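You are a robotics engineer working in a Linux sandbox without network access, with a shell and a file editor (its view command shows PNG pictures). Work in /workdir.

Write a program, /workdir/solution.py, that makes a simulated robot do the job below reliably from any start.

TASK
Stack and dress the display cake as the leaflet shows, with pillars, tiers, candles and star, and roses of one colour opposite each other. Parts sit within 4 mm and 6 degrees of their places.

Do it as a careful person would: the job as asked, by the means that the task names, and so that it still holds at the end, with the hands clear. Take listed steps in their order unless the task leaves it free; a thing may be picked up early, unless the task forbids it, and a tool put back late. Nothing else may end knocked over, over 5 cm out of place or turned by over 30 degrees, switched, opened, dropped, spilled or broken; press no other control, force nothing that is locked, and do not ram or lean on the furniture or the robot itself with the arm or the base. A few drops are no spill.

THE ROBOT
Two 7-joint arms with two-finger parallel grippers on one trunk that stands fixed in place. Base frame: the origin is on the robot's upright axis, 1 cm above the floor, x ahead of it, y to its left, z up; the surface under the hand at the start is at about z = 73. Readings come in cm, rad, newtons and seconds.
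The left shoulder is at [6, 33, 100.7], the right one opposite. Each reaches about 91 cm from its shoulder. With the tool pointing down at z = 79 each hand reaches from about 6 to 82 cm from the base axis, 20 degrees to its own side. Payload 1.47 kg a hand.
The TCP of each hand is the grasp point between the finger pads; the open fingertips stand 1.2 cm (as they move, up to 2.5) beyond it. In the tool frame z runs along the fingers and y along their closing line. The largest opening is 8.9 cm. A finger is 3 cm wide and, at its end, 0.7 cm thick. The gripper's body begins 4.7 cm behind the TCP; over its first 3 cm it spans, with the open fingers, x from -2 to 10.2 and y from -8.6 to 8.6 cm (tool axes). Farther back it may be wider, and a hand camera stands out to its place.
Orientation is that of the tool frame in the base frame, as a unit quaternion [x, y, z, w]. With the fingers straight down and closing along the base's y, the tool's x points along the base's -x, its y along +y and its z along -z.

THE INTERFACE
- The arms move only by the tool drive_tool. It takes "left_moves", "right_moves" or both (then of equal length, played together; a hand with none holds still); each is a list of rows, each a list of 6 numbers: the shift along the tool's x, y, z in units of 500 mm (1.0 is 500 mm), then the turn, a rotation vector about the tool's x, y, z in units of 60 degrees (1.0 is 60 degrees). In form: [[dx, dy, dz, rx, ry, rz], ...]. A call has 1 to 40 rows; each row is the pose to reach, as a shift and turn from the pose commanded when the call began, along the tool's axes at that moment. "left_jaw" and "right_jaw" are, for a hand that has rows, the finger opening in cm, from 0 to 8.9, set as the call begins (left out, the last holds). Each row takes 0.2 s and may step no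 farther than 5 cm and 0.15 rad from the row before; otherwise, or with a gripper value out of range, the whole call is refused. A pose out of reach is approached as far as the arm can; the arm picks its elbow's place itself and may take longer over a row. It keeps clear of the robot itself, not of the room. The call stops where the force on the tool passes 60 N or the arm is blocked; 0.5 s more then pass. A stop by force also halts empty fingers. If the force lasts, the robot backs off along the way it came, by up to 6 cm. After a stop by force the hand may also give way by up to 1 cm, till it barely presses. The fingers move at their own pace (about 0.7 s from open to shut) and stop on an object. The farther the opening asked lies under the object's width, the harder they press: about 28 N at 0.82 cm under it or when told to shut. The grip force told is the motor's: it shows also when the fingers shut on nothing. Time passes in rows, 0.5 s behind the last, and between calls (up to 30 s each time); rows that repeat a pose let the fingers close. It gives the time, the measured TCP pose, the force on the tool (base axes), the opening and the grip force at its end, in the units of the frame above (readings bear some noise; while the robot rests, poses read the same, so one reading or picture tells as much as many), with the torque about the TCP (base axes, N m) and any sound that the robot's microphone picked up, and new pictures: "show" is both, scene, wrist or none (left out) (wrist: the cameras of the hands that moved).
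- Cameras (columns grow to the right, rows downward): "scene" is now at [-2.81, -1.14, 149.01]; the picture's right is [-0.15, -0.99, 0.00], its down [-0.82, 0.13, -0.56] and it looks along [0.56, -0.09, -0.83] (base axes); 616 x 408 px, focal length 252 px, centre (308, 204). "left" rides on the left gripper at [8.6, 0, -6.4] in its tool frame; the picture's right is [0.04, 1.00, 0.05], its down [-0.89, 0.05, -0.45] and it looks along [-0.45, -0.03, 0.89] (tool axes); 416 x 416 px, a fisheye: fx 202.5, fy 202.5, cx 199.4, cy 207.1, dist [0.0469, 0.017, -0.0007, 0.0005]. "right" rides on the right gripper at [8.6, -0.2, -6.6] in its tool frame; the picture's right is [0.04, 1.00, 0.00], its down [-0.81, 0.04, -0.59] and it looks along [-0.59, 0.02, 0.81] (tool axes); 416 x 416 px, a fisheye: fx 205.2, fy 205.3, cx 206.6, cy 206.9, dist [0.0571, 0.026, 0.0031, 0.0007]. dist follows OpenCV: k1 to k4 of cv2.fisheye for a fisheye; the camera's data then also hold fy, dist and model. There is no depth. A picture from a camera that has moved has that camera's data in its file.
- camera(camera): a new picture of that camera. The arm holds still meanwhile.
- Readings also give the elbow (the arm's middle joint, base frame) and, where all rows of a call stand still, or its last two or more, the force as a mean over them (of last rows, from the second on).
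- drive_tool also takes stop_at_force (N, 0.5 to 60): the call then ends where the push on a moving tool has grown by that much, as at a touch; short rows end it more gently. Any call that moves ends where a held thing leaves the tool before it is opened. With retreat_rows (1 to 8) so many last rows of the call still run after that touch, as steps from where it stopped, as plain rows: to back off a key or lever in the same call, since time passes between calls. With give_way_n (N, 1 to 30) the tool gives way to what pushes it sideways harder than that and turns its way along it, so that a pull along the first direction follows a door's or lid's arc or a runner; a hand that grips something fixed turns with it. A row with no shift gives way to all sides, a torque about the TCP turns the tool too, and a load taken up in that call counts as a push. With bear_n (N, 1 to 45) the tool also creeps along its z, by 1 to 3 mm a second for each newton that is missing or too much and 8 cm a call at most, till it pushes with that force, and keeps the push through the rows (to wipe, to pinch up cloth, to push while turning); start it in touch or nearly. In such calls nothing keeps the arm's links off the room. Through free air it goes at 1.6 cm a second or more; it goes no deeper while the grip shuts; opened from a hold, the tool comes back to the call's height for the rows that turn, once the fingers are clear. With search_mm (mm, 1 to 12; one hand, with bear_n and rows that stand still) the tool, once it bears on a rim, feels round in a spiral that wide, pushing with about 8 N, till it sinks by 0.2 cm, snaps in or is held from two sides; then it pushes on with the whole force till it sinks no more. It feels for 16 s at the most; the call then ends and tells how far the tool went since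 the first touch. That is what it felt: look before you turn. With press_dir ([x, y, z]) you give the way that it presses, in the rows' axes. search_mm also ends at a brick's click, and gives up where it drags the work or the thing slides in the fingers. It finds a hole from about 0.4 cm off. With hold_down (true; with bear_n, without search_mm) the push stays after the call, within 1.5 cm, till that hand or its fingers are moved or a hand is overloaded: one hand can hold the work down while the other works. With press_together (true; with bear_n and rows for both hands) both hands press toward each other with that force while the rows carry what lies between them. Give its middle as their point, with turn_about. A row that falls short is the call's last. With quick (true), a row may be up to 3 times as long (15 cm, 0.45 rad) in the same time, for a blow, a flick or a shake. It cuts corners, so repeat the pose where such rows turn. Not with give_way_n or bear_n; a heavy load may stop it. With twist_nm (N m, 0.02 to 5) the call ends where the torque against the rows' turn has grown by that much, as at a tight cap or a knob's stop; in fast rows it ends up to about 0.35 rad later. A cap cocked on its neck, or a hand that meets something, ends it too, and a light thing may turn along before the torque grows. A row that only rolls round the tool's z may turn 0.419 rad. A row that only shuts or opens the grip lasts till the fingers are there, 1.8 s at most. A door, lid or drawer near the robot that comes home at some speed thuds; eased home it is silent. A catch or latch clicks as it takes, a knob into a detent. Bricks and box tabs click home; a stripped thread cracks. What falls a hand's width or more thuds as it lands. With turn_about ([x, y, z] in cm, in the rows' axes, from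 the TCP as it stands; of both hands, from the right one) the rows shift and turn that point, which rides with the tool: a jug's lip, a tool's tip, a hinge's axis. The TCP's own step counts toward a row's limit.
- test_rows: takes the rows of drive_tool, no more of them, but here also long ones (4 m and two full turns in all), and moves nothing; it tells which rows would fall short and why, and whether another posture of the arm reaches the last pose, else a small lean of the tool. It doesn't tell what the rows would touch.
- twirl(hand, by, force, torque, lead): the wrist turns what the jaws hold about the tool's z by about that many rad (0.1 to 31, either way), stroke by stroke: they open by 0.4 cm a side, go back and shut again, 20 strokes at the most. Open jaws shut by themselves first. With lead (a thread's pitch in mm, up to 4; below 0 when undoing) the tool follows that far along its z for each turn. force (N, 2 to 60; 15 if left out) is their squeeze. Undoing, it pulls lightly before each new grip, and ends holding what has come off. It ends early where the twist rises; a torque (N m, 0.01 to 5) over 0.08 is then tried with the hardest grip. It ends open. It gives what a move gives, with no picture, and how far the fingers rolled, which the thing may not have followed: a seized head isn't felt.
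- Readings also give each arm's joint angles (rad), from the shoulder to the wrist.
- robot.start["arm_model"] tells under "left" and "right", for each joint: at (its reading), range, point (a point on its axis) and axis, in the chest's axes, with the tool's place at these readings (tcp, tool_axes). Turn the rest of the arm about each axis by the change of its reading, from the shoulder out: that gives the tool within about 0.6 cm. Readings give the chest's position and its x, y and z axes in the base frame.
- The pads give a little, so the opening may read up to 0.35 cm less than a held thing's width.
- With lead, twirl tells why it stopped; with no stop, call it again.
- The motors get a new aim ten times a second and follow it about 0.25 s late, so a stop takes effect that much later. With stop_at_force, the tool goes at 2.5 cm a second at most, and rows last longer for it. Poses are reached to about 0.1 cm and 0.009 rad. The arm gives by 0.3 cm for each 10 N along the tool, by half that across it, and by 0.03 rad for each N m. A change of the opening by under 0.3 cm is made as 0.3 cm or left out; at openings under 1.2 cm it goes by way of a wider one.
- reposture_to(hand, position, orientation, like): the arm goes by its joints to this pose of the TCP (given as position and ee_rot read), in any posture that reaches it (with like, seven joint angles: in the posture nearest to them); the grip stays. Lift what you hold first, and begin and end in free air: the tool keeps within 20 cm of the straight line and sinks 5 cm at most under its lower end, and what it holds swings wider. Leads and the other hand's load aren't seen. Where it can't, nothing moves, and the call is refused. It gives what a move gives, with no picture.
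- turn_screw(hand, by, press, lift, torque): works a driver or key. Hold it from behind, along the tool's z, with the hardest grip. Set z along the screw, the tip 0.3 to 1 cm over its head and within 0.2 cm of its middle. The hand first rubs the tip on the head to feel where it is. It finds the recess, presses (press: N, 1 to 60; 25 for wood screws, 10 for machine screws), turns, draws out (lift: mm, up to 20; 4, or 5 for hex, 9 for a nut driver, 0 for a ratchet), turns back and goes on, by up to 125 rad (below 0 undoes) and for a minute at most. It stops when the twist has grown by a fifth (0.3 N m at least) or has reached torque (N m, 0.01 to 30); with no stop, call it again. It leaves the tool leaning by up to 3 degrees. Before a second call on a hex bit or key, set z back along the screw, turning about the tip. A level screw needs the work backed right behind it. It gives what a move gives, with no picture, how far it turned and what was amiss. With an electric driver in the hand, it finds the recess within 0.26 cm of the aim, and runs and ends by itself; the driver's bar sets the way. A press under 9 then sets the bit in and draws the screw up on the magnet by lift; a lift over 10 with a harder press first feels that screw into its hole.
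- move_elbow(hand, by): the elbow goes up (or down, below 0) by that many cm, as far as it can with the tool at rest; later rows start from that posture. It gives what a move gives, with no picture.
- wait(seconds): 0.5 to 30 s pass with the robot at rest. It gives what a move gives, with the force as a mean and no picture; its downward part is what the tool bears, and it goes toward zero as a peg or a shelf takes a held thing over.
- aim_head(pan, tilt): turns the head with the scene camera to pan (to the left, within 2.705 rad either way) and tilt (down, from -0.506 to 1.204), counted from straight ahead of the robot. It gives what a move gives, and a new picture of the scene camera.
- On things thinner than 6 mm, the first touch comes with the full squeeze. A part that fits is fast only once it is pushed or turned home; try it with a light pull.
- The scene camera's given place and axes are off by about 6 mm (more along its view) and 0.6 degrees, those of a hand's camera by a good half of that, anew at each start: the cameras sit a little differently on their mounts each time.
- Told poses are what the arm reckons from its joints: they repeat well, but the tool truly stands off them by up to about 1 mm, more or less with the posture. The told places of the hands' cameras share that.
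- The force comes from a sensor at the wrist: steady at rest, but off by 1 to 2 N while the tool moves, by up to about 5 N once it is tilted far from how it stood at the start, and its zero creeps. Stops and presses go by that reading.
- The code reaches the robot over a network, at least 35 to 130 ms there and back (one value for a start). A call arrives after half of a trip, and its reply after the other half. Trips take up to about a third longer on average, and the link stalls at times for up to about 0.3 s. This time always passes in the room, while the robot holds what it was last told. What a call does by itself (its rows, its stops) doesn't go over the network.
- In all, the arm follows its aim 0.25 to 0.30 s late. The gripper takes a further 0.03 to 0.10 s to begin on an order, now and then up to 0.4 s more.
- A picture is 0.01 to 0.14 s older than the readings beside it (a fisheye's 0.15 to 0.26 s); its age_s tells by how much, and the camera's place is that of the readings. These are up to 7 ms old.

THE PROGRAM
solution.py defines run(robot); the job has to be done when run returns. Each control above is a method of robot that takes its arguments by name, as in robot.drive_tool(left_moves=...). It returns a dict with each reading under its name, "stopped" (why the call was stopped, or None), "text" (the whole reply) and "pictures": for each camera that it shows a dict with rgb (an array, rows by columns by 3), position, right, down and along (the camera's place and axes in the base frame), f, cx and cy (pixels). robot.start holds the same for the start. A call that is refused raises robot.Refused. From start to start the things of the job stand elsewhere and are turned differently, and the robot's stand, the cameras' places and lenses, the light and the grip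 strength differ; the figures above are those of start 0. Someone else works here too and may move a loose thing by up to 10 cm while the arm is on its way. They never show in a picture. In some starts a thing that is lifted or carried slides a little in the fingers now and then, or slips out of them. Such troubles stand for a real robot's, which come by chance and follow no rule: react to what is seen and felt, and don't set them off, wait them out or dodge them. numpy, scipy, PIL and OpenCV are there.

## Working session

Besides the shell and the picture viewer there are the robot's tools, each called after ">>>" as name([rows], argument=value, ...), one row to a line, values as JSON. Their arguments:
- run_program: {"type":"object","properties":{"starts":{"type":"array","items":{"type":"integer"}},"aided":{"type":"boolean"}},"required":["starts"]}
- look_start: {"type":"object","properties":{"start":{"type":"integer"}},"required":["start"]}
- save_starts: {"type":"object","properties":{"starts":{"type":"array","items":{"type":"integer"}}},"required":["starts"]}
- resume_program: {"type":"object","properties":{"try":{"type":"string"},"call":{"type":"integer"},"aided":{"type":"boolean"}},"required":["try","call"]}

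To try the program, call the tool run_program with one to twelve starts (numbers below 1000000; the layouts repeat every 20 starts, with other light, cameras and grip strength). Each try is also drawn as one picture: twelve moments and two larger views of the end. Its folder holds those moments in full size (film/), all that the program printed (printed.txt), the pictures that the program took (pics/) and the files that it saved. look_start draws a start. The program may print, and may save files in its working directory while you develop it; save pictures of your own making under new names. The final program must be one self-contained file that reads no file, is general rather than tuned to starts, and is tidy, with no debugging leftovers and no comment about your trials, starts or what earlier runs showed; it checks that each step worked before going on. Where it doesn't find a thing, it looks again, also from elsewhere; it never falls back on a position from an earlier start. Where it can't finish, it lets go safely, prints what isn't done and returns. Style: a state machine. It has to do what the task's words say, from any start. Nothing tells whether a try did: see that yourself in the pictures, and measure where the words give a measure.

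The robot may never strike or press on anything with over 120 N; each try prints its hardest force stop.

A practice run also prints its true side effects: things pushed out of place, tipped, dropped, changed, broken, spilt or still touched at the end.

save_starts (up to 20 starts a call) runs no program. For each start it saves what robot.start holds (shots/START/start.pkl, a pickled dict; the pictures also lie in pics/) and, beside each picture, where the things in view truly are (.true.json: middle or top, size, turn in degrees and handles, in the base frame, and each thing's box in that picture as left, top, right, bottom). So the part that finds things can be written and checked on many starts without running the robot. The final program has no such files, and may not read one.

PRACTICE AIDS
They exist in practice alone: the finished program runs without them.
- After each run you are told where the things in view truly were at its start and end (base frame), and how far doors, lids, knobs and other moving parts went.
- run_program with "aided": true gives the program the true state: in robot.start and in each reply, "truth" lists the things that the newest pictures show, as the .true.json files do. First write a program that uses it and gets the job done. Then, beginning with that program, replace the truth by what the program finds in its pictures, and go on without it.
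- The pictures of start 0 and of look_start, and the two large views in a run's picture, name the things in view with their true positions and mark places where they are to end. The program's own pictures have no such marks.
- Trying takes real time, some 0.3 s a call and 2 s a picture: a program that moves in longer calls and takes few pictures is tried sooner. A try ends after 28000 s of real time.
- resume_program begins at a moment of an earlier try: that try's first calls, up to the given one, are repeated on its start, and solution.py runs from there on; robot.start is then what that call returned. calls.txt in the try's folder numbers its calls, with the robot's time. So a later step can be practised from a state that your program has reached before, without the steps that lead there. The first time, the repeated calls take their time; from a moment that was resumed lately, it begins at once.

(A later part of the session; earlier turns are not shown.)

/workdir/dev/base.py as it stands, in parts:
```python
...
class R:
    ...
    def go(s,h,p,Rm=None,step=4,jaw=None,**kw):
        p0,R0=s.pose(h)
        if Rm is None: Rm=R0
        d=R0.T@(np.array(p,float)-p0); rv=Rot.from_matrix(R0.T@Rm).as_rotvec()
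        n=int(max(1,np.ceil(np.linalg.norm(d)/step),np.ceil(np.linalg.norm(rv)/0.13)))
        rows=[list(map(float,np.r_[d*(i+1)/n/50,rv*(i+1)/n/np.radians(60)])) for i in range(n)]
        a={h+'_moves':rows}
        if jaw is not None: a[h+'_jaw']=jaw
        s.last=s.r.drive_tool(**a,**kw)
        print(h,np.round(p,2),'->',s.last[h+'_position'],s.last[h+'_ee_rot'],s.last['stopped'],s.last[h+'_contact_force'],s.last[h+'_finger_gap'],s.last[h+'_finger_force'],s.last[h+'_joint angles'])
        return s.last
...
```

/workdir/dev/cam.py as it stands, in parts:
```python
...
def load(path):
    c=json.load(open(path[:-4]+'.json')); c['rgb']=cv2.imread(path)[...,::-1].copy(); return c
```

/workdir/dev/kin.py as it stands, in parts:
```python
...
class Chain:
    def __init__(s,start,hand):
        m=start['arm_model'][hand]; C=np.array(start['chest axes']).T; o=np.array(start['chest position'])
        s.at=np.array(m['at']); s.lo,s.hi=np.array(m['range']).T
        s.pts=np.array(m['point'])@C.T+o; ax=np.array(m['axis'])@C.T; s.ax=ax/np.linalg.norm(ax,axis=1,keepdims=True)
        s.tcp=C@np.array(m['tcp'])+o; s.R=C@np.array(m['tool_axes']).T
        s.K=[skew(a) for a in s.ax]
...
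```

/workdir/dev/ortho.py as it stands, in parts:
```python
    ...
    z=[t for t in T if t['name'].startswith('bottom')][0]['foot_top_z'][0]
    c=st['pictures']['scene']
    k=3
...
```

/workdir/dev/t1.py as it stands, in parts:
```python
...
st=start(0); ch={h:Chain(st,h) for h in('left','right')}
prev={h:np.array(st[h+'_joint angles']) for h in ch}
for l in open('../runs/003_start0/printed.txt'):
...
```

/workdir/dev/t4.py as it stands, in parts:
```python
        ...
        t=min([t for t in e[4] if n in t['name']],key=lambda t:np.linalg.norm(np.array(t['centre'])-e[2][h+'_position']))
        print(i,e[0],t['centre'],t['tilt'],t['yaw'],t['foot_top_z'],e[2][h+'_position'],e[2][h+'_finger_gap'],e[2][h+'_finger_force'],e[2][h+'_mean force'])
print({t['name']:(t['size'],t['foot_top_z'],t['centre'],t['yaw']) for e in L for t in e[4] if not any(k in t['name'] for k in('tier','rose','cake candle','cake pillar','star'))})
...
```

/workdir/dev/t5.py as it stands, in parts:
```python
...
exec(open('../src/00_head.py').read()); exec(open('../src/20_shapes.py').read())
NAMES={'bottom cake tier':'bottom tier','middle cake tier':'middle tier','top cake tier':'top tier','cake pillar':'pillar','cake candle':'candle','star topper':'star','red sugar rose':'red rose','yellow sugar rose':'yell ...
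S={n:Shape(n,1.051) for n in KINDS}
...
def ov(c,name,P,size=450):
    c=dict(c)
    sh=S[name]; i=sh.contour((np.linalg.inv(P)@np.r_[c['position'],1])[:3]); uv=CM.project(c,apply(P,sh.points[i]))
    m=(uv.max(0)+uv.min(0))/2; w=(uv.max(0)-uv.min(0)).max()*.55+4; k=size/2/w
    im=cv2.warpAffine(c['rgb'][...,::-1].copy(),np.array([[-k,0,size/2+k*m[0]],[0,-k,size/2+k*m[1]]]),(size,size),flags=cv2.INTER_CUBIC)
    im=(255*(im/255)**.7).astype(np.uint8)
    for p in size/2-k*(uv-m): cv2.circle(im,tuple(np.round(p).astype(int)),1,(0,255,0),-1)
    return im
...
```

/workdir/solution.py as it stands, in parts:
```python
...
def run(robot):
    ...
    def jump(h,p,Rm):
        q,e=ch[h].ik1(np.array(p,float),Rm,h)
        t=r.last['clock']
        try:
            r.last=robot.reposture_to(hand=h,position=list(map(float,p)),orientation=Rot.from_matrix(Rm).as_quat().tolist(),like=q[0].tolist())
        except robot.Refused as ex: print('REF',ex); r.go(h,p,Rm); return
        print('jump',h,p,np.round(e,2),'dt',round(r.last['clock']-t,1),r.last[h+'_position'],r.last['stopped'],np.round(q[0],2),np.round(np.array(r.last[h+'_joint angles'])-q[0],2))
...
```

View /workdir/pics/m.png

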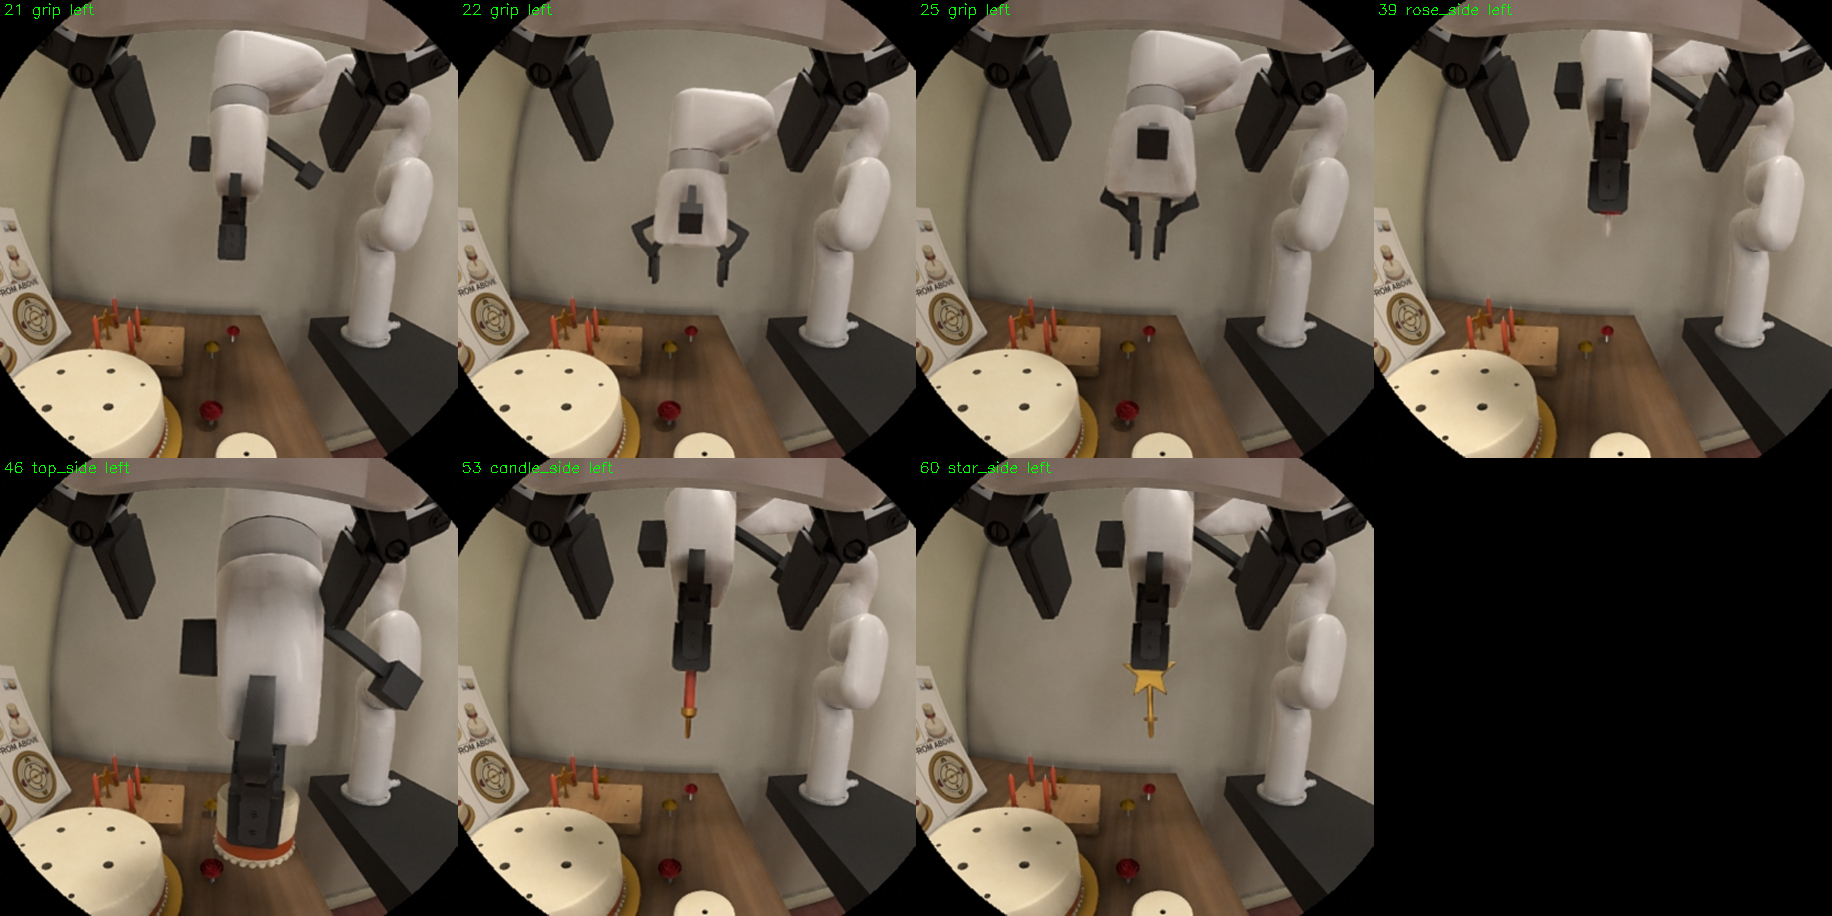

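```bash
cd /workdir/src && cat > 00_head.py <<'E'
"""Stack and dress the display cake as its leaflet shows.

A state machine (class Job) surveys the table, calibrates both hand cameras on the holes of the
bottom tier and reads the leaflet. For each seat, in the leaflet's order, it then locates, grasps,
carries, aims, inserts, releases and verifies one part.

Lengths are in cm. Poses are 4x4 matrices in the base frame. A part's own frame has its origin at
the foot and z along the axis. Shapes are given at nominal size; the kit's scale is measured.
"""
import itertools
from dataclasses import dataclass
from enum import Enum, auto

import cv2
import numpy as np
from numpy.linalg import inv, norm
from scipy.optimize import least_squares
from scipy.spatial.transform import Rotation

UP = np.array([0.0, 0.0, 1.0])
DOWNWARD = np.diag([-1.0, 1.0, -1.0, 1.0])      # the tool pointing down, its camera toward the robot


class Trouble(Exception):
    """A step did not work out."""


# ---------------------------------------------------------------------------------- geometry

def unit(v):
    return v / (norm(v, axis=-1, keepdims=True) + 1e-12)


def pose(position=(0, 0, 0), rotation=np.eye(3)):
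    result = np.eye(4)
    result[:3, :3], result[:3, 3] = rotation, position
    return result


def turn(axis, degrees):
    """The pose that turns about the x, y or z axis; many poses for many angles."""
    i, j = {"x": (1, 2), "y": (2, 0), "z": (0, 1)}[axis]
    result = np.tile(np.eye(4), np.shape(degrees) + (1, 1))
    result[..., i, i] = result[..., j, j] = np.cos(np.radians(degrees))
    result[..., j, i] = np.sin(np.radians(degrees))
    result[..., i, j] = -result[..., j, i]
    return result


def shift(x=0.0, y=0.0, z=0.0):
    """The pose that only shifts; many poses for many shifts."""
    offsets = np.stack(np.broadcast_arrays(x, y, z), -1)
    result = np.tile(np.eye(4), offsets.shape[:-1] + (1, 1))
    result[..., :3, 3] = offsets
    return result


def twist(vector):
    """The pose for a shift (first three numbers) and a rotation vector (last three)."""
    return pose(vector[:3], Rotation.from_rotvec(vector[3:]).as_matrix())


def rotation_vector(poses):
    return Rotation.from_matrix(poses[..., :3, :3]).as_rotvec()


def apply(poses, points):
    """Points (n, 3) moved by one pose, or by each of many."""
    return points @ np.swapaxes(poses[..., :3, :3], -1, -2) + poses[..., None, :3, 3]


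def heading(frame):
    return np.degrees(np.arctan2(frame[1, 0], frame[0, 0]))


def lean(frame):
    return np.degrees(np.arccos(np.clip(frame[..., 2, 2], -1, 1)))


def wrapped(angle, period=360):
    return (angle + period / 2) % period - period / 2


def ring(radius, count, height=0.0, first=0.0):
    angles = np.radians(first) + np.arange(count) * 2 * np.pi / count
    return np.stack([radius * np.cos(angles), radius * np.sin(angles), np.full(count, height)], 1)


def span(reach, step):
    count = int(round(reach / step))
    return np.arange(-count, count + 1) * step


def grid(*axes):
    """Every combination of the values, as one flat array for each axis."""
    return [values.ravel() for values in np.meshgrid(*axes, indexing="ij")]


E
cat > 20_shapes.py <<'E'
# ------------------------------------------------------------------------------------ shapes

@dataclass(frozen=True)
class Kind:
    """What is known of one kind of thing, at nominal size."""
    profile: tuple          # (radius, height, paint of the stretch that begins here), foot first
    holes: tuple = ()       # (x, y, radius) of each hole in the deck
    deck: float = 0.0       # height of the face that carries other parts
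    body: float = 0.0       # height of the middle of what is seen
    peg: float = 0.0        # how far it sinks into, or onto, its seat
    grip: float = 0.0       # height at which the pads take it
    tips: float = 0.0       # height down to which the fingertips reach
    width: float = 0.0      # its width between the pads
    squeeze: float = 0.9    # how far under that width the jaws are driven
    period: int = 0         # degrees after which it looks the same; 0 if it is round
    block: tuple = (0, 0)   # for a holder, the half lengths of its straight sides


def drilled(reach, first, radius):
    return tuple((x, y, radius) for x, y, _ in ring(reach, 4, 0, first))


def rose(paint):
    return Kind(((0.12, 0, "white"), (0.21, 0.25, "white"), (0.21, 1.8, paint), (0.6, 1.85, paint),
                 (1.2, 2.2, paint), (1.42, 2.7, paint), (1.05, 3.35, paint), (0.4, 3.7, paint)),
                body=2.75, peg=1.8, grip=2.7, tips=1.1, width=2.75, squeeze=0.55)


KINDS = {
    "bottom tier": Kind(((10.5, 0, "gold"), (10.5, 0.4, "gold"), (8.9, 0.4, None), (8.55, 1.05, "ribbon"),
                         (8.55, 2.95, "cream"), (8.5, 7.0, "cream"), (8.38, 7.28, "cream"), (8.1, 7.4, "cream")),
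                        holes=drilled(6.6, 0, 0.25) + drilled(4.243, 45, 0.51), deck=7.4, body=7.4, period=90),
    "middle tier": Kind(((6.2, 1.0, "white"), (6.2, 1.4, "white"), (5.55, 1.4, None), (5.25, 2.05, "ribbon"),
                         (5.25, 3.2, "cream"), (5.2, 5.6, "cream"), (5.08, 5.88, "cream"), (4.8, 6.0, "cream"),
                         (0.6, 6.0, "wood"), (0.6, 8.4, "wood"), (0.42, 8.6, "wood")),
                        holes=drilled(4.1, 0, 0.25), deck=6.0, body=6.0, peg=1.0, grip=7.5, tips=6.35, width=1.17,
                        squeeze=1.2, period=90),
    "top tier": Kind(((3.05, 0.1, None), (2.85, 0.6, "ribbon"), (2.85, 1.65, "cream"), (2.8, 4.2, "cream"),
                      (2.68, 4.48, "cream"), (2.4, 4.6, "cream")),
                     holes=((0, 0, 0.27),), deck=4.6, body=3.0, peg=2.6, grip=3.0, tips=1.3, width=5.6, squeeze=0.35),
    "pillar": Kind(((0.3, 0, "white"), (0.47, 0.35, "white"), (0.47, 3.5, "white"), (0.95, 3.5, "white"),
                    (0.95, 3.8, "white"), (0.72, 4.15, "white"), (0.68, 7.6, "white"), (0.9, 8.1, "white"),
                    (0.9, 8.7, "white")),
                   holes=((0, 0, 0.48),), deck=8.7, body=6.5, peg=3.5, grip=8.3, tips=6.3, width=1.75),
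    "candle": Kind(((0.12, 0, "gold"), (0.21, 0.25, "gold"), (0.21, 1.8, "gold"), (0.4, 1.8, "gold"),
                    (0.66, 2.1, "gold"), (0.68, 2.45, "gold"), (0.45, 2.45, "wax"), (0.45, 7.65, "wax"),
                    (0.2, 8.0, "wax")),
                   body=5.2, peg=1.8, grip=6.9, tips=5.4, width=0.9),
    "star": Kind(((0.12, 0, "gold"), (0.22, 0.25, "gold"), (0.22, 1.5, "gold"), (0.6, 1.5, "gold"),
                  (0.6, 1.7, "gold"), (0.22, 1.7, "gold"), (0.22, 4.5, "gold")),
                 body=5.5, peg=1.5, grip=5.7, tips=4.4, width=0.6, period=180),
    "red rose": rose("red"),
    "yellow rose": rose("yellow"),
    "pillar holder": Kind(((0.5, 0, "wood"), (0.5, 4.4, "wood")), deck=4.4, body=4.4, period=90, block=(5.15, 5.15),
                          holes=drilled(4.243, 45, 0.51)),
    "candle holder": Kind(((0.5, 0, "wood"), (0.5, 2.6, "wood")), deck=2.6, body=2.6, period=180, block=(6.7, 7.9),
                          holes=tuple((x, y, 0.25) for x, y in zip(*grid(span(5, 5), span(6, 6))))),
}
STAR_RADII, STAR_THICKNESS, WICK = (2.4, 1.05), 0.6, 0.4


class Solid:
    """A stack of upright slabs with rounded corners: (half length, half width, radius, bottom, top)."""

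    def __init__(self, *slabs):
        self.slabs = np.array(slabs, float)

    def distance(self, points):
        """How far the points (in its own frame) lie outside; rough beyond a hand's width."""
        hull = np.r_[self.slabs[:, :3].max(0), self.slabs[:, 3].min(), self.slabs[:, 4].max()]
        result = self.slab_distance(points, hull)
        near = result < 4
        result[near] = self.slab_distance(points[near][:, None], self.slabs.T).min(1)
        return result

    @staticmethod
    def slab_distance(points, slab):
        x, y, z = np.moveaxis(points, -1, 0)
        aside = np.hypot(np.maximum(np.abs(x) - slab[0], 0), np.maximum(np.abs(y) - slab[1], 0)) - slab[2]
        above = np.maximum(slab[3] - z, z - slab[4])
        return np.hypot(np.maximum(aside, 0), np.maximum(above, 0))


class Shape(Solid):
    """A part or holder of the kit: the edges that it shows in a picture, and what it hides."""

    def __init__(self, name, scale):
        kind = KINDS[name]
        self.name, self.scale, self.period, self.squeeze = name, scale, kind.period, kind.squeeze
        self.deck, self.body, self.peg, self.grip, self.tips, self.width = (
            scale * value for value in (kind.deck, kind.body, kind.peg, kind.grip, kind.tips, kind.width))
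        self.holes = [(np.array([x, y, kind.deck]) * scale, radius * scale) for x, y, radius in kind.holes]
        self.block = scale * np.array(kind.block)
        self.profile = scale * np.array([point[:2] for point in kind.profile])
        self.radius, self.height = self.profile.max(0)
        stretches = [(a, b) for a, b in zip(self.profile, self.profile[1:]) if b[1] > a[1]]
        self.drums = [(min(a[0], b[0]), a[1], b[1]) for a, b in stretches]
        slabs = [(*self.block, max(a[0], b[0]), a[1], b[1]) for a, b in stretches]
        edges = self.block_edges() if self.block.any() else self.turned_edges([point[2] for point in kind.profile])
        for centre, radius in self.holes:
            edges += [(centre + radius * out, np.cross(UP, out) * radius * np.pi / 8, UP, UP, out, True, "hole")
                      for out in ring(1, 16)]
        if name == "star":
            edges += self.plate_edges()
            slabs.append((self.radius - 0.3, 0, STAR_THICKNESS / 2, self.body - self.radius, self.height))
        if name == "candle":
            slabs.append((0, 0, 0.1, self.height, self.height + WICK * scale))
        super().__init__(*slabs)
        (self.points, self.tangents, self.face_a, self.face_b, self.outward, self.marked,
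         self.paints) = map(np.array, zip(*edges))

    def turned_edges(self, paints):
        """Rims and side lines: (point, tangent, both faces' normals, outward, always seen, paint)."""
        count = 120 if self.radius > 4 else 48
        spokes = ring(1, count)
        corners = np.vstack([(0, self.profile[0, 1]), self.profile, (0, self.height)])
        paints = paints[:1] + paints
        normals = unit(np.diff(corners, axis=0)[:, ::-1] * (1, -1))
        edges = []
        for i, (radius, height) in enumerate(self.profile):
            marked = paints[i] != paints[i + 1]
            if paints[i] and paints[i + 1]:
                for out, along in zip(spokes, ring(radius * 2 * np.pi / count, count, 0, 90)):
                    a, b = (n[0] * out + n[1] * UP for n in normals[i:i + 2])
                    away = normals[i + 1, 1] * out - normals[i + 1, 0] * UP if marked else a + b
                    edges.append((radius * out + height * UP, along, a, b, away, marked, paints[i + 1]))
        sides = list(zip(spokes, ring(1, count, 0, -180 / count), ring(1, count, 0, 180 / count)))
        for low, high, normal, paint in zip(corners, corners[1:], normals, paints):
            pieces = int(np.ceil((high[1] - low[1]) / 0.25)) if paint else 0
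            for piece in range(pieces):
                step = (high - low) / pieces
                radius, height = low + step * (piece + 0.5)
                edges += [(radius * out + height * UP, step[0] * out + step[1] * UP,
                           normal[0] * a + normal[1] * UP, normal[0] * b + normal[1] * UP, out, False, paint)
                          for out, a, b in sides]
        return edges

    def block_edges(self):
        """The straight edges of a holder's top."""
        half = np.r_[self.block, 0]
        edges = [(out * (half + self.radius) + share * along * half + self.height * UP, along * half / 12,
                  out, UP, out, True, "wood")
                 for out, along in zip(ring(1, 4), ring(1, 4, 0, 90)) for share in span(1, 1 / 12)]
        self.radius += norm(half)
        return edges

    def plate_edges(self):
        """The outline of the star's plate, which lies in the part's x-z plane."""
        flat = ring(1, 10, 0, 90)[:, :2] * np.tile(STAR_RADII, 5)[:, None] * self.scale
        corners = np.stack([flat[:, 0], np.zeros(10), flat[:, 1] + self.body], 1)
        self.radius, _, self.height = corners.max(0)
        across = np.array([0, STAR_THICKNESS * self.scale / 2, 0])
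        sides = np.roll(corners, -1, 0) - corners
        normals = unit(np.cross(across, sides))
        edges = []
        for i, (corner, side, normal) in enumerate(zip(corners, sides, normals)):
            for sign in (-1, 1):
                face = unit(sign * across)
                edges += [(corner + share * side + sign * across, side / 6, face, normal, face + normal, False, "gold")
                          for share in (np.arange(6) + 0.5) / 6]
                if i % 2 == 0:
                    edges.append((corner + sign * across / 2, across, normals[i - 1], normal,
                                  normals[i - 1] + normal, False, "gold"))
        return edges

    def hides(self, points, eye, grow):
        """Which points it hides from the eye when grown by a margin (all in its own frame)."""
        rays = np.where(np.abs(eye - points) < 1e-9, 1e-9, eye - points)
        if self.block.any():
            half = np.r_[self.block + self.profile[0, 0], self.height / 2] + grow
            ends = np.sort([(UP * self.height / 2 + sign * half - points) / rays for sign in (-1, 1)], 0).clip(0, 1)
            return ends[0].max(1) < ends[1].min(1)
        nearest = -(points[:, :2] * rays[:, :2]).sum(1) / (rays[:, :2] ** 2).sum(1)
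        hidden = np.zeros(len(points), bool)
        for radius, low, high in self.drums:
            ends = np.sort([(level - points[:, 2]) / rays[:, 2] for level in (low - grow, high + grow)], 0).clip(0, 1)
            closest = points[:, :2] + nearest.clip(*ends)[:, None] * rays[:, :2]
            hidden |= (ends[1] > ends[0]) & (norm(closest, axis=1) < radius + grow)
        return hidden | self.plate_hides(points, unit(rays), grow) if self.name == "star" else hidden

    def plate_hides(self, points, rays, grow):
        outer, inner = np.multiply(STAR_RADII, self.scale)
        starts = points - UP * self.body
        steps = np.maximum(span(outer, 0.15) - (starts * rays).sum(1, keepdims=True), 0)
        x, y, z = np.moveaxis(starts[:, None] + steps[..., None] * rays[:, None], -1, 0)
        off_tip = np.abs(wrapped(np.arctan2(x, z), 0.4 * np.pi))
        rim = outer * inner * np.sin(np.pi / 5) / (outer * np.sin(off_tip) + inner * np.sin(np.pi / 5 - off_tip))
        return ((np.hypot(x, z) < rim + grow) & (np.abs(y) < STAR_THICKNESS * self.scale / 2 + grow)).any(1)

    def contour(self, eye):
        """Indices of the edges seen from the eye (in its own frame)."""
        sight = eye - self.points
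        front_a, front_b = (sight * self.face_a).sum(1) > 0, (sight * self.face_b).sum(1) > 0
        seen = np.flatnonzero(np.where(self.marked, front_b, front_a != front_b))
        return seen[~self.hides(self.points[seen], eye, -0.02)]


@dataclass(eq=False)
class Thing:
    """A shape at a place. It rides on its carrier: a holder, a tier or a hand."""
    shape: Solid
    local: np.ndarray
    carrier: object = None

    @property
    def pose(self):
        return self.local if self.carrier is None else self.carrier.pose @ self.local

    @property
    def middle(self):
        return (self.pose @ shift(z=self.shape.body))[:3, 3]

    def put(self, where, carrier):
        self.carrier, self.local = carrier, where if carrier is None else inv(carrier.pose) @ where

    def distance(self, points):
        return self.shape.distance(apply(inv(self.pose), points))


E
cat > 40_arm.py <<'E'
# -------------------------------------------------------------------------------------- arms

def fingertip(gap):
    """How far the fingertips stand beyond the TCP at this opening."""
    return np.interp(gap, (0, 1.5, 3, 5, 7, WIDE_OPEN), (2.5, 2.55, 2.5, 2.3, 1.9, 1.25))


def hand_balls(gap):
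    """The gripper and its camera as balls (x, y, z, radius) in the tool frame."""
    tip, inner = fingertip(gap), gap / 2
    root = np.array([0, inner + 1.5, tip - 4.8, 1.6])
    knuckle = np.array([0, 3.8 + 0.38 * gap, -4.1 - 0.27 * gap, 1.4])
    finger = np.array([(x, inner + 0.35, tip - 0.35, 0.38) for x in (-1.15, -0.4, 0.4, 1.15)]
                      + [(x, inner + 0.68, tip - back, 0.72) for x in span(0.8, 0.8) for back in (1.5, 2.6, 3.7)]
                      + [root, (root + knuckle) / 2, knuckle])
    body = [(0, y, -7.3, 3.0) for y in span(2.9, 2.9)] + [(0, y, -11.5, 3.9) for y in (-2, 2)]
    body += [(0, 0, -16, 4.7), (0, 0, -20.5, 4.7), (9.2, 0, -8.3, 2.4), (6, 0, -10.7, 1.8), (-4.2, 0, -10.2, 2.7)]
    return np.vstack([finger, finger * (1, -1, 1, 1), body])


class Link:
    """The robot's controls, and its newest readings."""

    def __init__(self, robot):
        self.robot, self.reading = robot, dict(robot.start)

    def call(self, control, **arguments):
        try:
            reply = getattr(self.robot, control)(**arguments)
        except self.robot.Refused as refusal:
            raise Trouble(f"{control} was refused: {refusal}") from refusal
        self.reading.update(reply)
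        return reply


class Arm:
    """One arm: its kinematics, its bulk, its moves and its camera."""

    def __init__(self, link, side):
        self.link, self.side = link, side
        model = link.reading["arm_model"][side]
        chest = pose(link.reading["chest position"], np.transpose(link.reading["chest axes"]))
        self.rest, self.limits = np.array(model["at"]), np.transpose(model["range"])
        self.pivots = apply(chest, np.array(model["point"]))
        self.axes = unit(np.array(model["axis"]) @ chest[:3, :3].T)
        self.rest_tool = chest @ pose(model["tcp"], np.transpose(model["tool_axes"]))
        self.mount = np.eye(4)      # the camera's true place, seen from its told one
        self.load = None

    @property
    def pose(self):
        return pose(self.read("position"), Rotation.from_quat(self.read("ee_rot")).as_matrix())

    def read(self, name):
        return np.array(self.link.reading[f"{self.side}_{name}"], float)

    def forward(self, joints):
        """The tool's pose, and each joint's pivot and axis, for many postures."""
        frames, pivots, axes = shift(np.zeros(len(joints))), [], []
        for pivot, axis, angles in zip(self.pivots, self.axes, (joints - self.rest).T):
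            pivots.append(frames[:, :3, :3] @ pivot + frames[:, :3, 3])
            axes.append(frames[:, :3, :3] @ axis)
            frames[:, :3, :3] = frames[:, :3, :3] @ Rotation.from_rotvec(angles[:, None] * axis).as_matrix()
            frames[:, :3, 3] = pivots[-1] - frames[:, :3, :3] @ pivot
        return frames @ self.rest_tool, np.stack(pivots, 1), np.stack(axes, 1)

    def solve(self, targets):
        """Postures for many tool poses, and the strain of each (infinite if it is out of reach).

        The first joint is fixed so that the elbow stays up and, on the right, away from the wall.
        """
        x, y, _ = (targets[:, :3, 3] - 25 * targets[:, :3, 2] - self.pivots[0]).T
        bearing, sign = np.arctan2(y, x), np.sign(self.axes[0, 2])
        swing = bearing
        if self.side == "right":
            far = np.clip((np.hypot(x, y) - 45) / 15, 0, 1)
            swing = (1 - far) * (np.minimum(bearing, 0) - 0.25) + far * np.maximum(bearing, 0.1)
        yaw = np.arctan2(-targets[:, 0, 1] - targets[:, 1, 0], targets[:, 1, 1] - targets[:, 0, 0])
        joints = np.stack(np.broadcast_arrays(sign * swing, 0.2, sign * (bearing - swing), 1.8, 0, 1.0,
                                              sign * (bearing - yaw) + np.pi), 1)
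        for _ in range(25):
            tools, pivots, axes = self.forward(joints)
            slopes = np.concatenate([np.cross(axes, tools[:, None, :3, 3] - pivots), 30 * axes], 2)[:, 1:]
            error = np.hstack([(targets - tools)[:, :3, 3], 30 * rotation_vector(targets @ inv(tools))])
            step = (slopes @ np.linalg.solve(slopes.transpose(0, 2, 1) @ slopes + np.eye(6), error[..., None]))[..., 0]
            joints[:, 1:] += step * np.minimum(1, 0.3 / (np.abs(step).max(1, keepdims=True) + 1e-9))
        joints[:, 4:] = wrapped(joints[:, 4:], 2 * np.pi)
        slack = np.minimum(joints - self.limits[0], self.limits[1] - joints).min(1)
        length = norm(self.pivots[3] - self.pivots[1]) + norm(self.pivots[5] - self.pivots[3])
        spare = length - norm(pivots[:, 5] - pivots[:, 1], axis=1)
        strain = sum(3 * np.maximum(1 - share, 0) for share in (slack / 0.4, spare / 3, np.abs(joints[:, 5]) / 0.3))
        return joints, np.where((norm(error, axis=1) < 0.1) & (slack > 0.12) & (spare > 0.8), strain, np.inf)

    def arm_balls(self, joints):
        """The links from the upper arm to the wrist as balls, for many postures."""
        _, pivots, axes = self.forward(joints)
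        shoulder, upper, elbow, wrist, flange = (pivots[:, i] for i in (1, 2, 3, 5, 6))
        forearm = axes[:, 4] * np.sign((axes[:, 4] * (elbow - wrist)).sum(1, keepdims=True))
        behind = axes[:, 6] * (axes[:, 6] * (wrist - flange)).sum(1, keepdims=True)
        centres = [(shoulder + upper) / 2, upper, elbow - 5.5 * axes[:, 3], elbow + 3 * axes[:, 3], flange + behind,
                   wrist - 4 * axes[:, 5], wrist + 4 * axes[:, 5], *(wrist + way * forearm for way in (8, 16, 24))]
        return np.stack(centres, 1), np.full(len(centres), 5.3)

    def balls(self, joints, gap):
        """Centres and radii of the balls of arm, hand and load, for many postures."""
        hand = hand_balls(gap)
        if self.load:
            skin = self.load.shape.points[np.linspace(0, len(self.load.shape.points) - 1, 89).astype(int)]
            hand = np.vstack([hand, np.c_[apply(self.load.local, skin), np.full(len(skin), 0.2)]])
        centres, radii = self.arm_balls(joints)
        return np.hstack([centres, apply(self.forward(joints)[0], hand[:, :3])]), np.r_[radii, hand[:, 3]]

    def distance(self, points):
        """How far the points lie outside the room that this arm needs as it stands."""
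        centres, radii = self.balls(self.read("joint angles")[None], self.read("finger_gap"))
        gaps = [norm(points - centre, axis=-1) - radius for centre, radius in zip(centres[0], radii) if radius > 1.5]
        return np.min(gaps, 0) - 2.5

    def drive(self, rows, jaw=None, **options):
        """Play rows; gives why the call was stopped, or None."""
        if jaw is not None:
            options[f"{self.side}_jaw"] = float(np.clip(jaw, 0, WIDE_OPEN))
        return self.link.call("drive_tool", **{f"{self.side}_moves": rows.tolist()}, **options)["stopped"]

    def glide(self, target, speed=8.0, **options):
        """Go straight to a pose, at about so many cm a second."""
        change = inv(self.pose) @ target
        way, turning = change[:3, 3], rotation_vector(change)
        count = int(np.clip(np.ceil(max(norm(way) / (0.2 * speed), norm(turning) / 0.1)), 1, 39))
        shares = np.minimum(np.arange(1, count + 2) / count, 1)
        return self.drive(shares[:, None] * np.r_[way / 50, turning / np.radians(60)], **options)

    def settle(self, target, **options):
        """Take up what a move has left over."""
        for _ in range(2):
            if norm((target - self.pose)[:3, 3]) > 0.03:
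                self.glide(target, 1.0, **options)

    def set_jaw(self, opening):
        self.drive(np.zeros((2, 6)), opening)

    def swing(self, target, joints):
        """Go to a pose by the joints; gives why the call was stopped, or None."""
        orientation = Rotation.from_matrix(target[:3, :3]).as_quat().tolist()
        return self.link.call("reposture_to", hand=self.side, position=target[:3, 3].tolist(),
                              orientation=orientation, like=joints.tolist())["stopped"]

    def holds(self, shape):
        return self.read("finger_force") > 1.2 and -0.45 < self.read("finger_gap") - shape.width < 0.45

    def look(self):
        picture = self.link.call("camera", camera=self.side)["pictures"][self.side]
        return View(picture, self)


E
sed -i 's/^DOWNWARD = .*/&\nWIDE_OPEN = 8.9/' 00_head.py
cat > 50_plan.py <<'E'
# ---------------------------------------------------------------------------------- planning

STAND_OFF = 7.0     # how far behind a grip the hand looks at the part
HOVER = 1.6         # how far over its seat a part's foot is aimed


def crowding(centres, radii, obstacles, margin=0.0):
    """For each set of balls a cost that grows as it nears the obstacles; infinite if it touches."""
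    cost = np.zeros(len(centres))
    for obstacle in obstacles:
        free = ((obstacle.distance(centres) - 1.15 * radii - 0.05 - margin) / (0.6 + 0.7 * radii)).min(1)
        cost += np.where(free < 0, np.inf, 10 * np.maximum(1 - free, 0) ** 2)
    return cost


def opening_for(shape):
    return shape.width + 1.6


def grip_on(shape, pitch, offset, bite):
    """The tool's pose in the part's frame: tipped about the closing line, off the pads' middle by
    offset, and with the fingertips that far (bite) beyond the point that they take."""
    return shift(z=shape.grip) @ turn("y", -pitch) @ DOWNWARD @ shift(offset, 0, bite - fingertip(shape.width))


def grips_for(part):
    """Grips on a part as (cost, tool's pose in the part's frame), the best first."""
    shape, options = part.shape, []
    lying = lean(part.pose) > 25
    for pitch, offset in itertools.product(span(90 if lying else 45, 15), (0, 0.7, -0.7)):
        cost = abs(pitch) / 12 + 2 * (pitch < 0) + 4 * abs(offset)
        sine, cosine = np.sin(np.radians(pitch)), np.cos(np.radians(pitch))
        if lying:
            options += [(cost + 5 * (1.5 - bite), grip_on(shape, pitch, offset, bite))
                        for bite in (1.5, 1.1, 0.8, 0.55, 0.35, 0.2)]
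        elif not offset or shape.name == "candle":
            bite = (shape.grip - shape.tips - 1.3 * abs(sine) + offset * sine) / cosine
            if bite > 0.4:
                options.append((cost, grip_on(shape, pitch, offset, bite)))
    return sorted(options, key=lambda option: option[0])


class Planner:
    """Chooses hands, grips and ways that keep clear of everything in the scene."""

    def __init__(self, arms, scene):
        self.arms, self.scene = arms, scene

    def other(self, arm):
        return next(each for each in self.arms if each is not arm)

    def obstacles(self, *left_out):
        return [thing for thing in self.scene.things + self.scene.fixtures if thing not in left_out]

    @staticmethod
    def hand_cost(tools, gap, obstacles):
        """The cost of each row of tool poses (rows, steps, 4, 4) for the hand alone."""
        balls = hand_balls(gap)
        centres = apply(tools, balls[:, :3]).reshape(len(tools), -1, 3)
        return crowding(centres, np.tile(balls[:, 3], tools.shape[1]), obstacles)

    @staticmethod
    def arm_cost(arm, tools, cost, obstacles):
        """Adds to each row's finite cost what its worst pose costs the arm."""
        cost, open_rows = cost.copy(), np.isfinite(cost)
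        if open_rows.any():
            joints, strain = arm.solve(tools[open_rows].reshape(-1, 4, 4))
            strain += crowding(*arm.arm_balls(joints), obstacles)
            cost[open_rows] += strain.reshape(-1, tools.shape[1]).max(1)
        return cost

    def stance_costs(self, arms, tools, gap, lift, obstacles):
        """For each arm, the cost of working at each tool pose, with the ways up and back from it."""
        steps = np.stack([tools, tools @ shift(z=-STAND_OFF), shift(z=lift) @ tools,
                          tools @ shift(z=-1.5), tools @ shift(z=-4), shift(z=lift / 2) @ tools], 1)
        cost = np.where(tools[:, 2, 2] < 0.05, 0.5 * (1 + tools[:, 0, 0]), np.inf)
        open_rows = np.isfinite(cost)
        if open_rows.any():
            cost[open_rows] += self.hand_cost(steps[open_rows], gap, obstacles)
        return [self.arm_cost(arm, steps[:, :3], cost, obstacles) for arm in arms]

    def hover_height(self, part, seat):
        """How far over its seat the part hangs free of its neighbours."""
        heights = part.shape.peg + HOVER + np.arange(8.0)
        skin = apply(shift(z=heights) @ seat.pose, part.shape.points[::7])
        free = np.min([thing.distance(skin).min(1) for thing in self.obstacles(part)], 0)
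        return heights[np.argmax(free > 1.0)]

    def choose_grip(self, part, seat):
        """The best (cost, arm, tool's pose in the part's frame) to take the part to its seat."""
        shape, obstacles = part.shape, self.obstacles(part)
        angles = np.arange(0, 360, 180 if shape.name == "star" else 15)
        matching = (angles[:, None] - angles) % (shape.period or 15) == 0
        spins, hover, best = turn("z", angles), self.hover_height(part, seat), (np.inf, None, None)
        for cost, grip in grips_for(part):
            if cost + 1 > best[0]:
                break
            tools = part.pose @ spins @ grip
            level = np.abs(tools[:, 2, 1]) < 0.2
            takes = self.stance_costs(self.arms, tools[level], opening_for(shape), shape.peg + 1.5, obstacles)
            if not np.isfinite(takes).any():
                continue
            gives = self.stance_costs(self.arms, seat.release_pose(shape) @ spins @ grip, shape.width + 1, hover,
                                      obstacles)
            for arm, take, give in zip(self.arms, takes, gives):
                total = cost + take + np.where(matching, give, np.inf).min(1)[level]
                total += 0.03 * abs(part.middle[1] - arm.pivots[0, 1])
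                if total.min() < best[0]:
                    best = (total.min(), arm, spins[level][total.argmin()] @ grip)
        return best

    def choose_spin(self, arm, seat):
        """The turn about its seat's axis in which the held part is best put in."""
        part = arm.load
        spins = turn("z", np.arange(0, 360, part.shape.period or 5))
        tools = seat.release_pose(part.shape) @ spins @ inv(part.local)
        cost, = self.stance_costs([arm], tools, part.shape.width + 1, self.hover_height(part, seat),
                                  self.obstacles(part))
        cost += 0.4 * norm(rotation_vector(inv(arm.pose) @ tools), axis=1)
        if not np.isfinite(cost.min()):
            raise Trouble(f"no room to put the {part.shape.name} in")
        return spins[cost.argmin()]

    def view_costs(self, arm, tools):
        """The cost of holding the empty hand at each pose, well clear of everything."""
        joints, strain = arm.solve(tools)
        return strain + crowding(*arm.balls(joints, WIDE_OPEN), self.obstacles(), 2.0)

    def route(self, arm, goal):
        """Poses and postures that lead to the goal over what stands between, no higher than need be."""
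        obstacles = self.obstacles(arm.load) + [self.other(arm)]
        here, gap, best = arm.pose, arm.read("finger_gap"), (np.inf, None)
        lowest = min(here[2, 3], goal[2, 3])
        for rise, pull in itertools.product(np.arange(0, 44, 4), (0, 0.12, 0.25)):
            detour = 0.2 * rise + 15 * pull
            if detour > best[0]:
                continue
            stops = [shift(*(pull * (arm.pivots[0] - end[:3, 3])[:2]), max(lowest + rise - end[2, 3], 0)) @ end
                     for end in (here, goal) if pull or lowest + rise > end[2, 3] + 1]
            stops = np.array(stops + [goal])
            joints, strain = arm.solve(stops)
            if not np.isfinite(strain[:-1]).all():
                continue
            postures = np.vstack([arm.read("joint angles"), joints])
            path = np.vstack([np.linspace(a, b, 3 + int(np.abs((b - a) * (30, 30, 30, 30, 20, 20, 8)).max()))
                              for a, b in zip(postures, postures[1:])])
            centres, radii = arm.balls(path, gap)
            free = np.array([(obstacle.distance(centres) - radii).min(1) for obstacle in obstacles])
            wanted = np.minimum(np.minimum(free[:, 0], free[:, -1]), 2.5) - 0.1
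            short = np.maximum(wanted - free.min(1), 0)
            if (short <= np.maximum(0.5 * wanted, 0.1)).all() and detour + 5 * short.sum() < best[0]:
                best = (detour + 5 * short.sum(), list(zip(stops, joints)))
        if best[1] is None:
            raise Trouble(f"no clear way for the {arm.side} hand")
        return best[1]

    def travel(self, arm, goal):
        for stop, joints in self.route(arm, goal):
            try:
                stopped = arm.swing(stop, joints)
            except Trouble:
                stopped = arm.glide(stop, 15.0)
            if stopped:
                raise Trouble(f"the {arm.side} arm was stopped: {stopped}")
        if norm((goal - arm.pose)[:3, 3]) > 1:
            raise Trouble(f"the {arm.side} hand fell short")

    def park(self, arm):
        """Take the hand to its own side, from where its camera overlooks the table."""
        x, y, z = arm.pivots[0]
        goal = shift(x + 24, y + 3, z + 7) @ turn("z", -30 * np.sign(y) - 0) @ DOWNWARD
        if norm((goal - arm.pose)[:3, 3]) > 1:
            self.travel(arm, goal)


E
```

```text
(no output)
```

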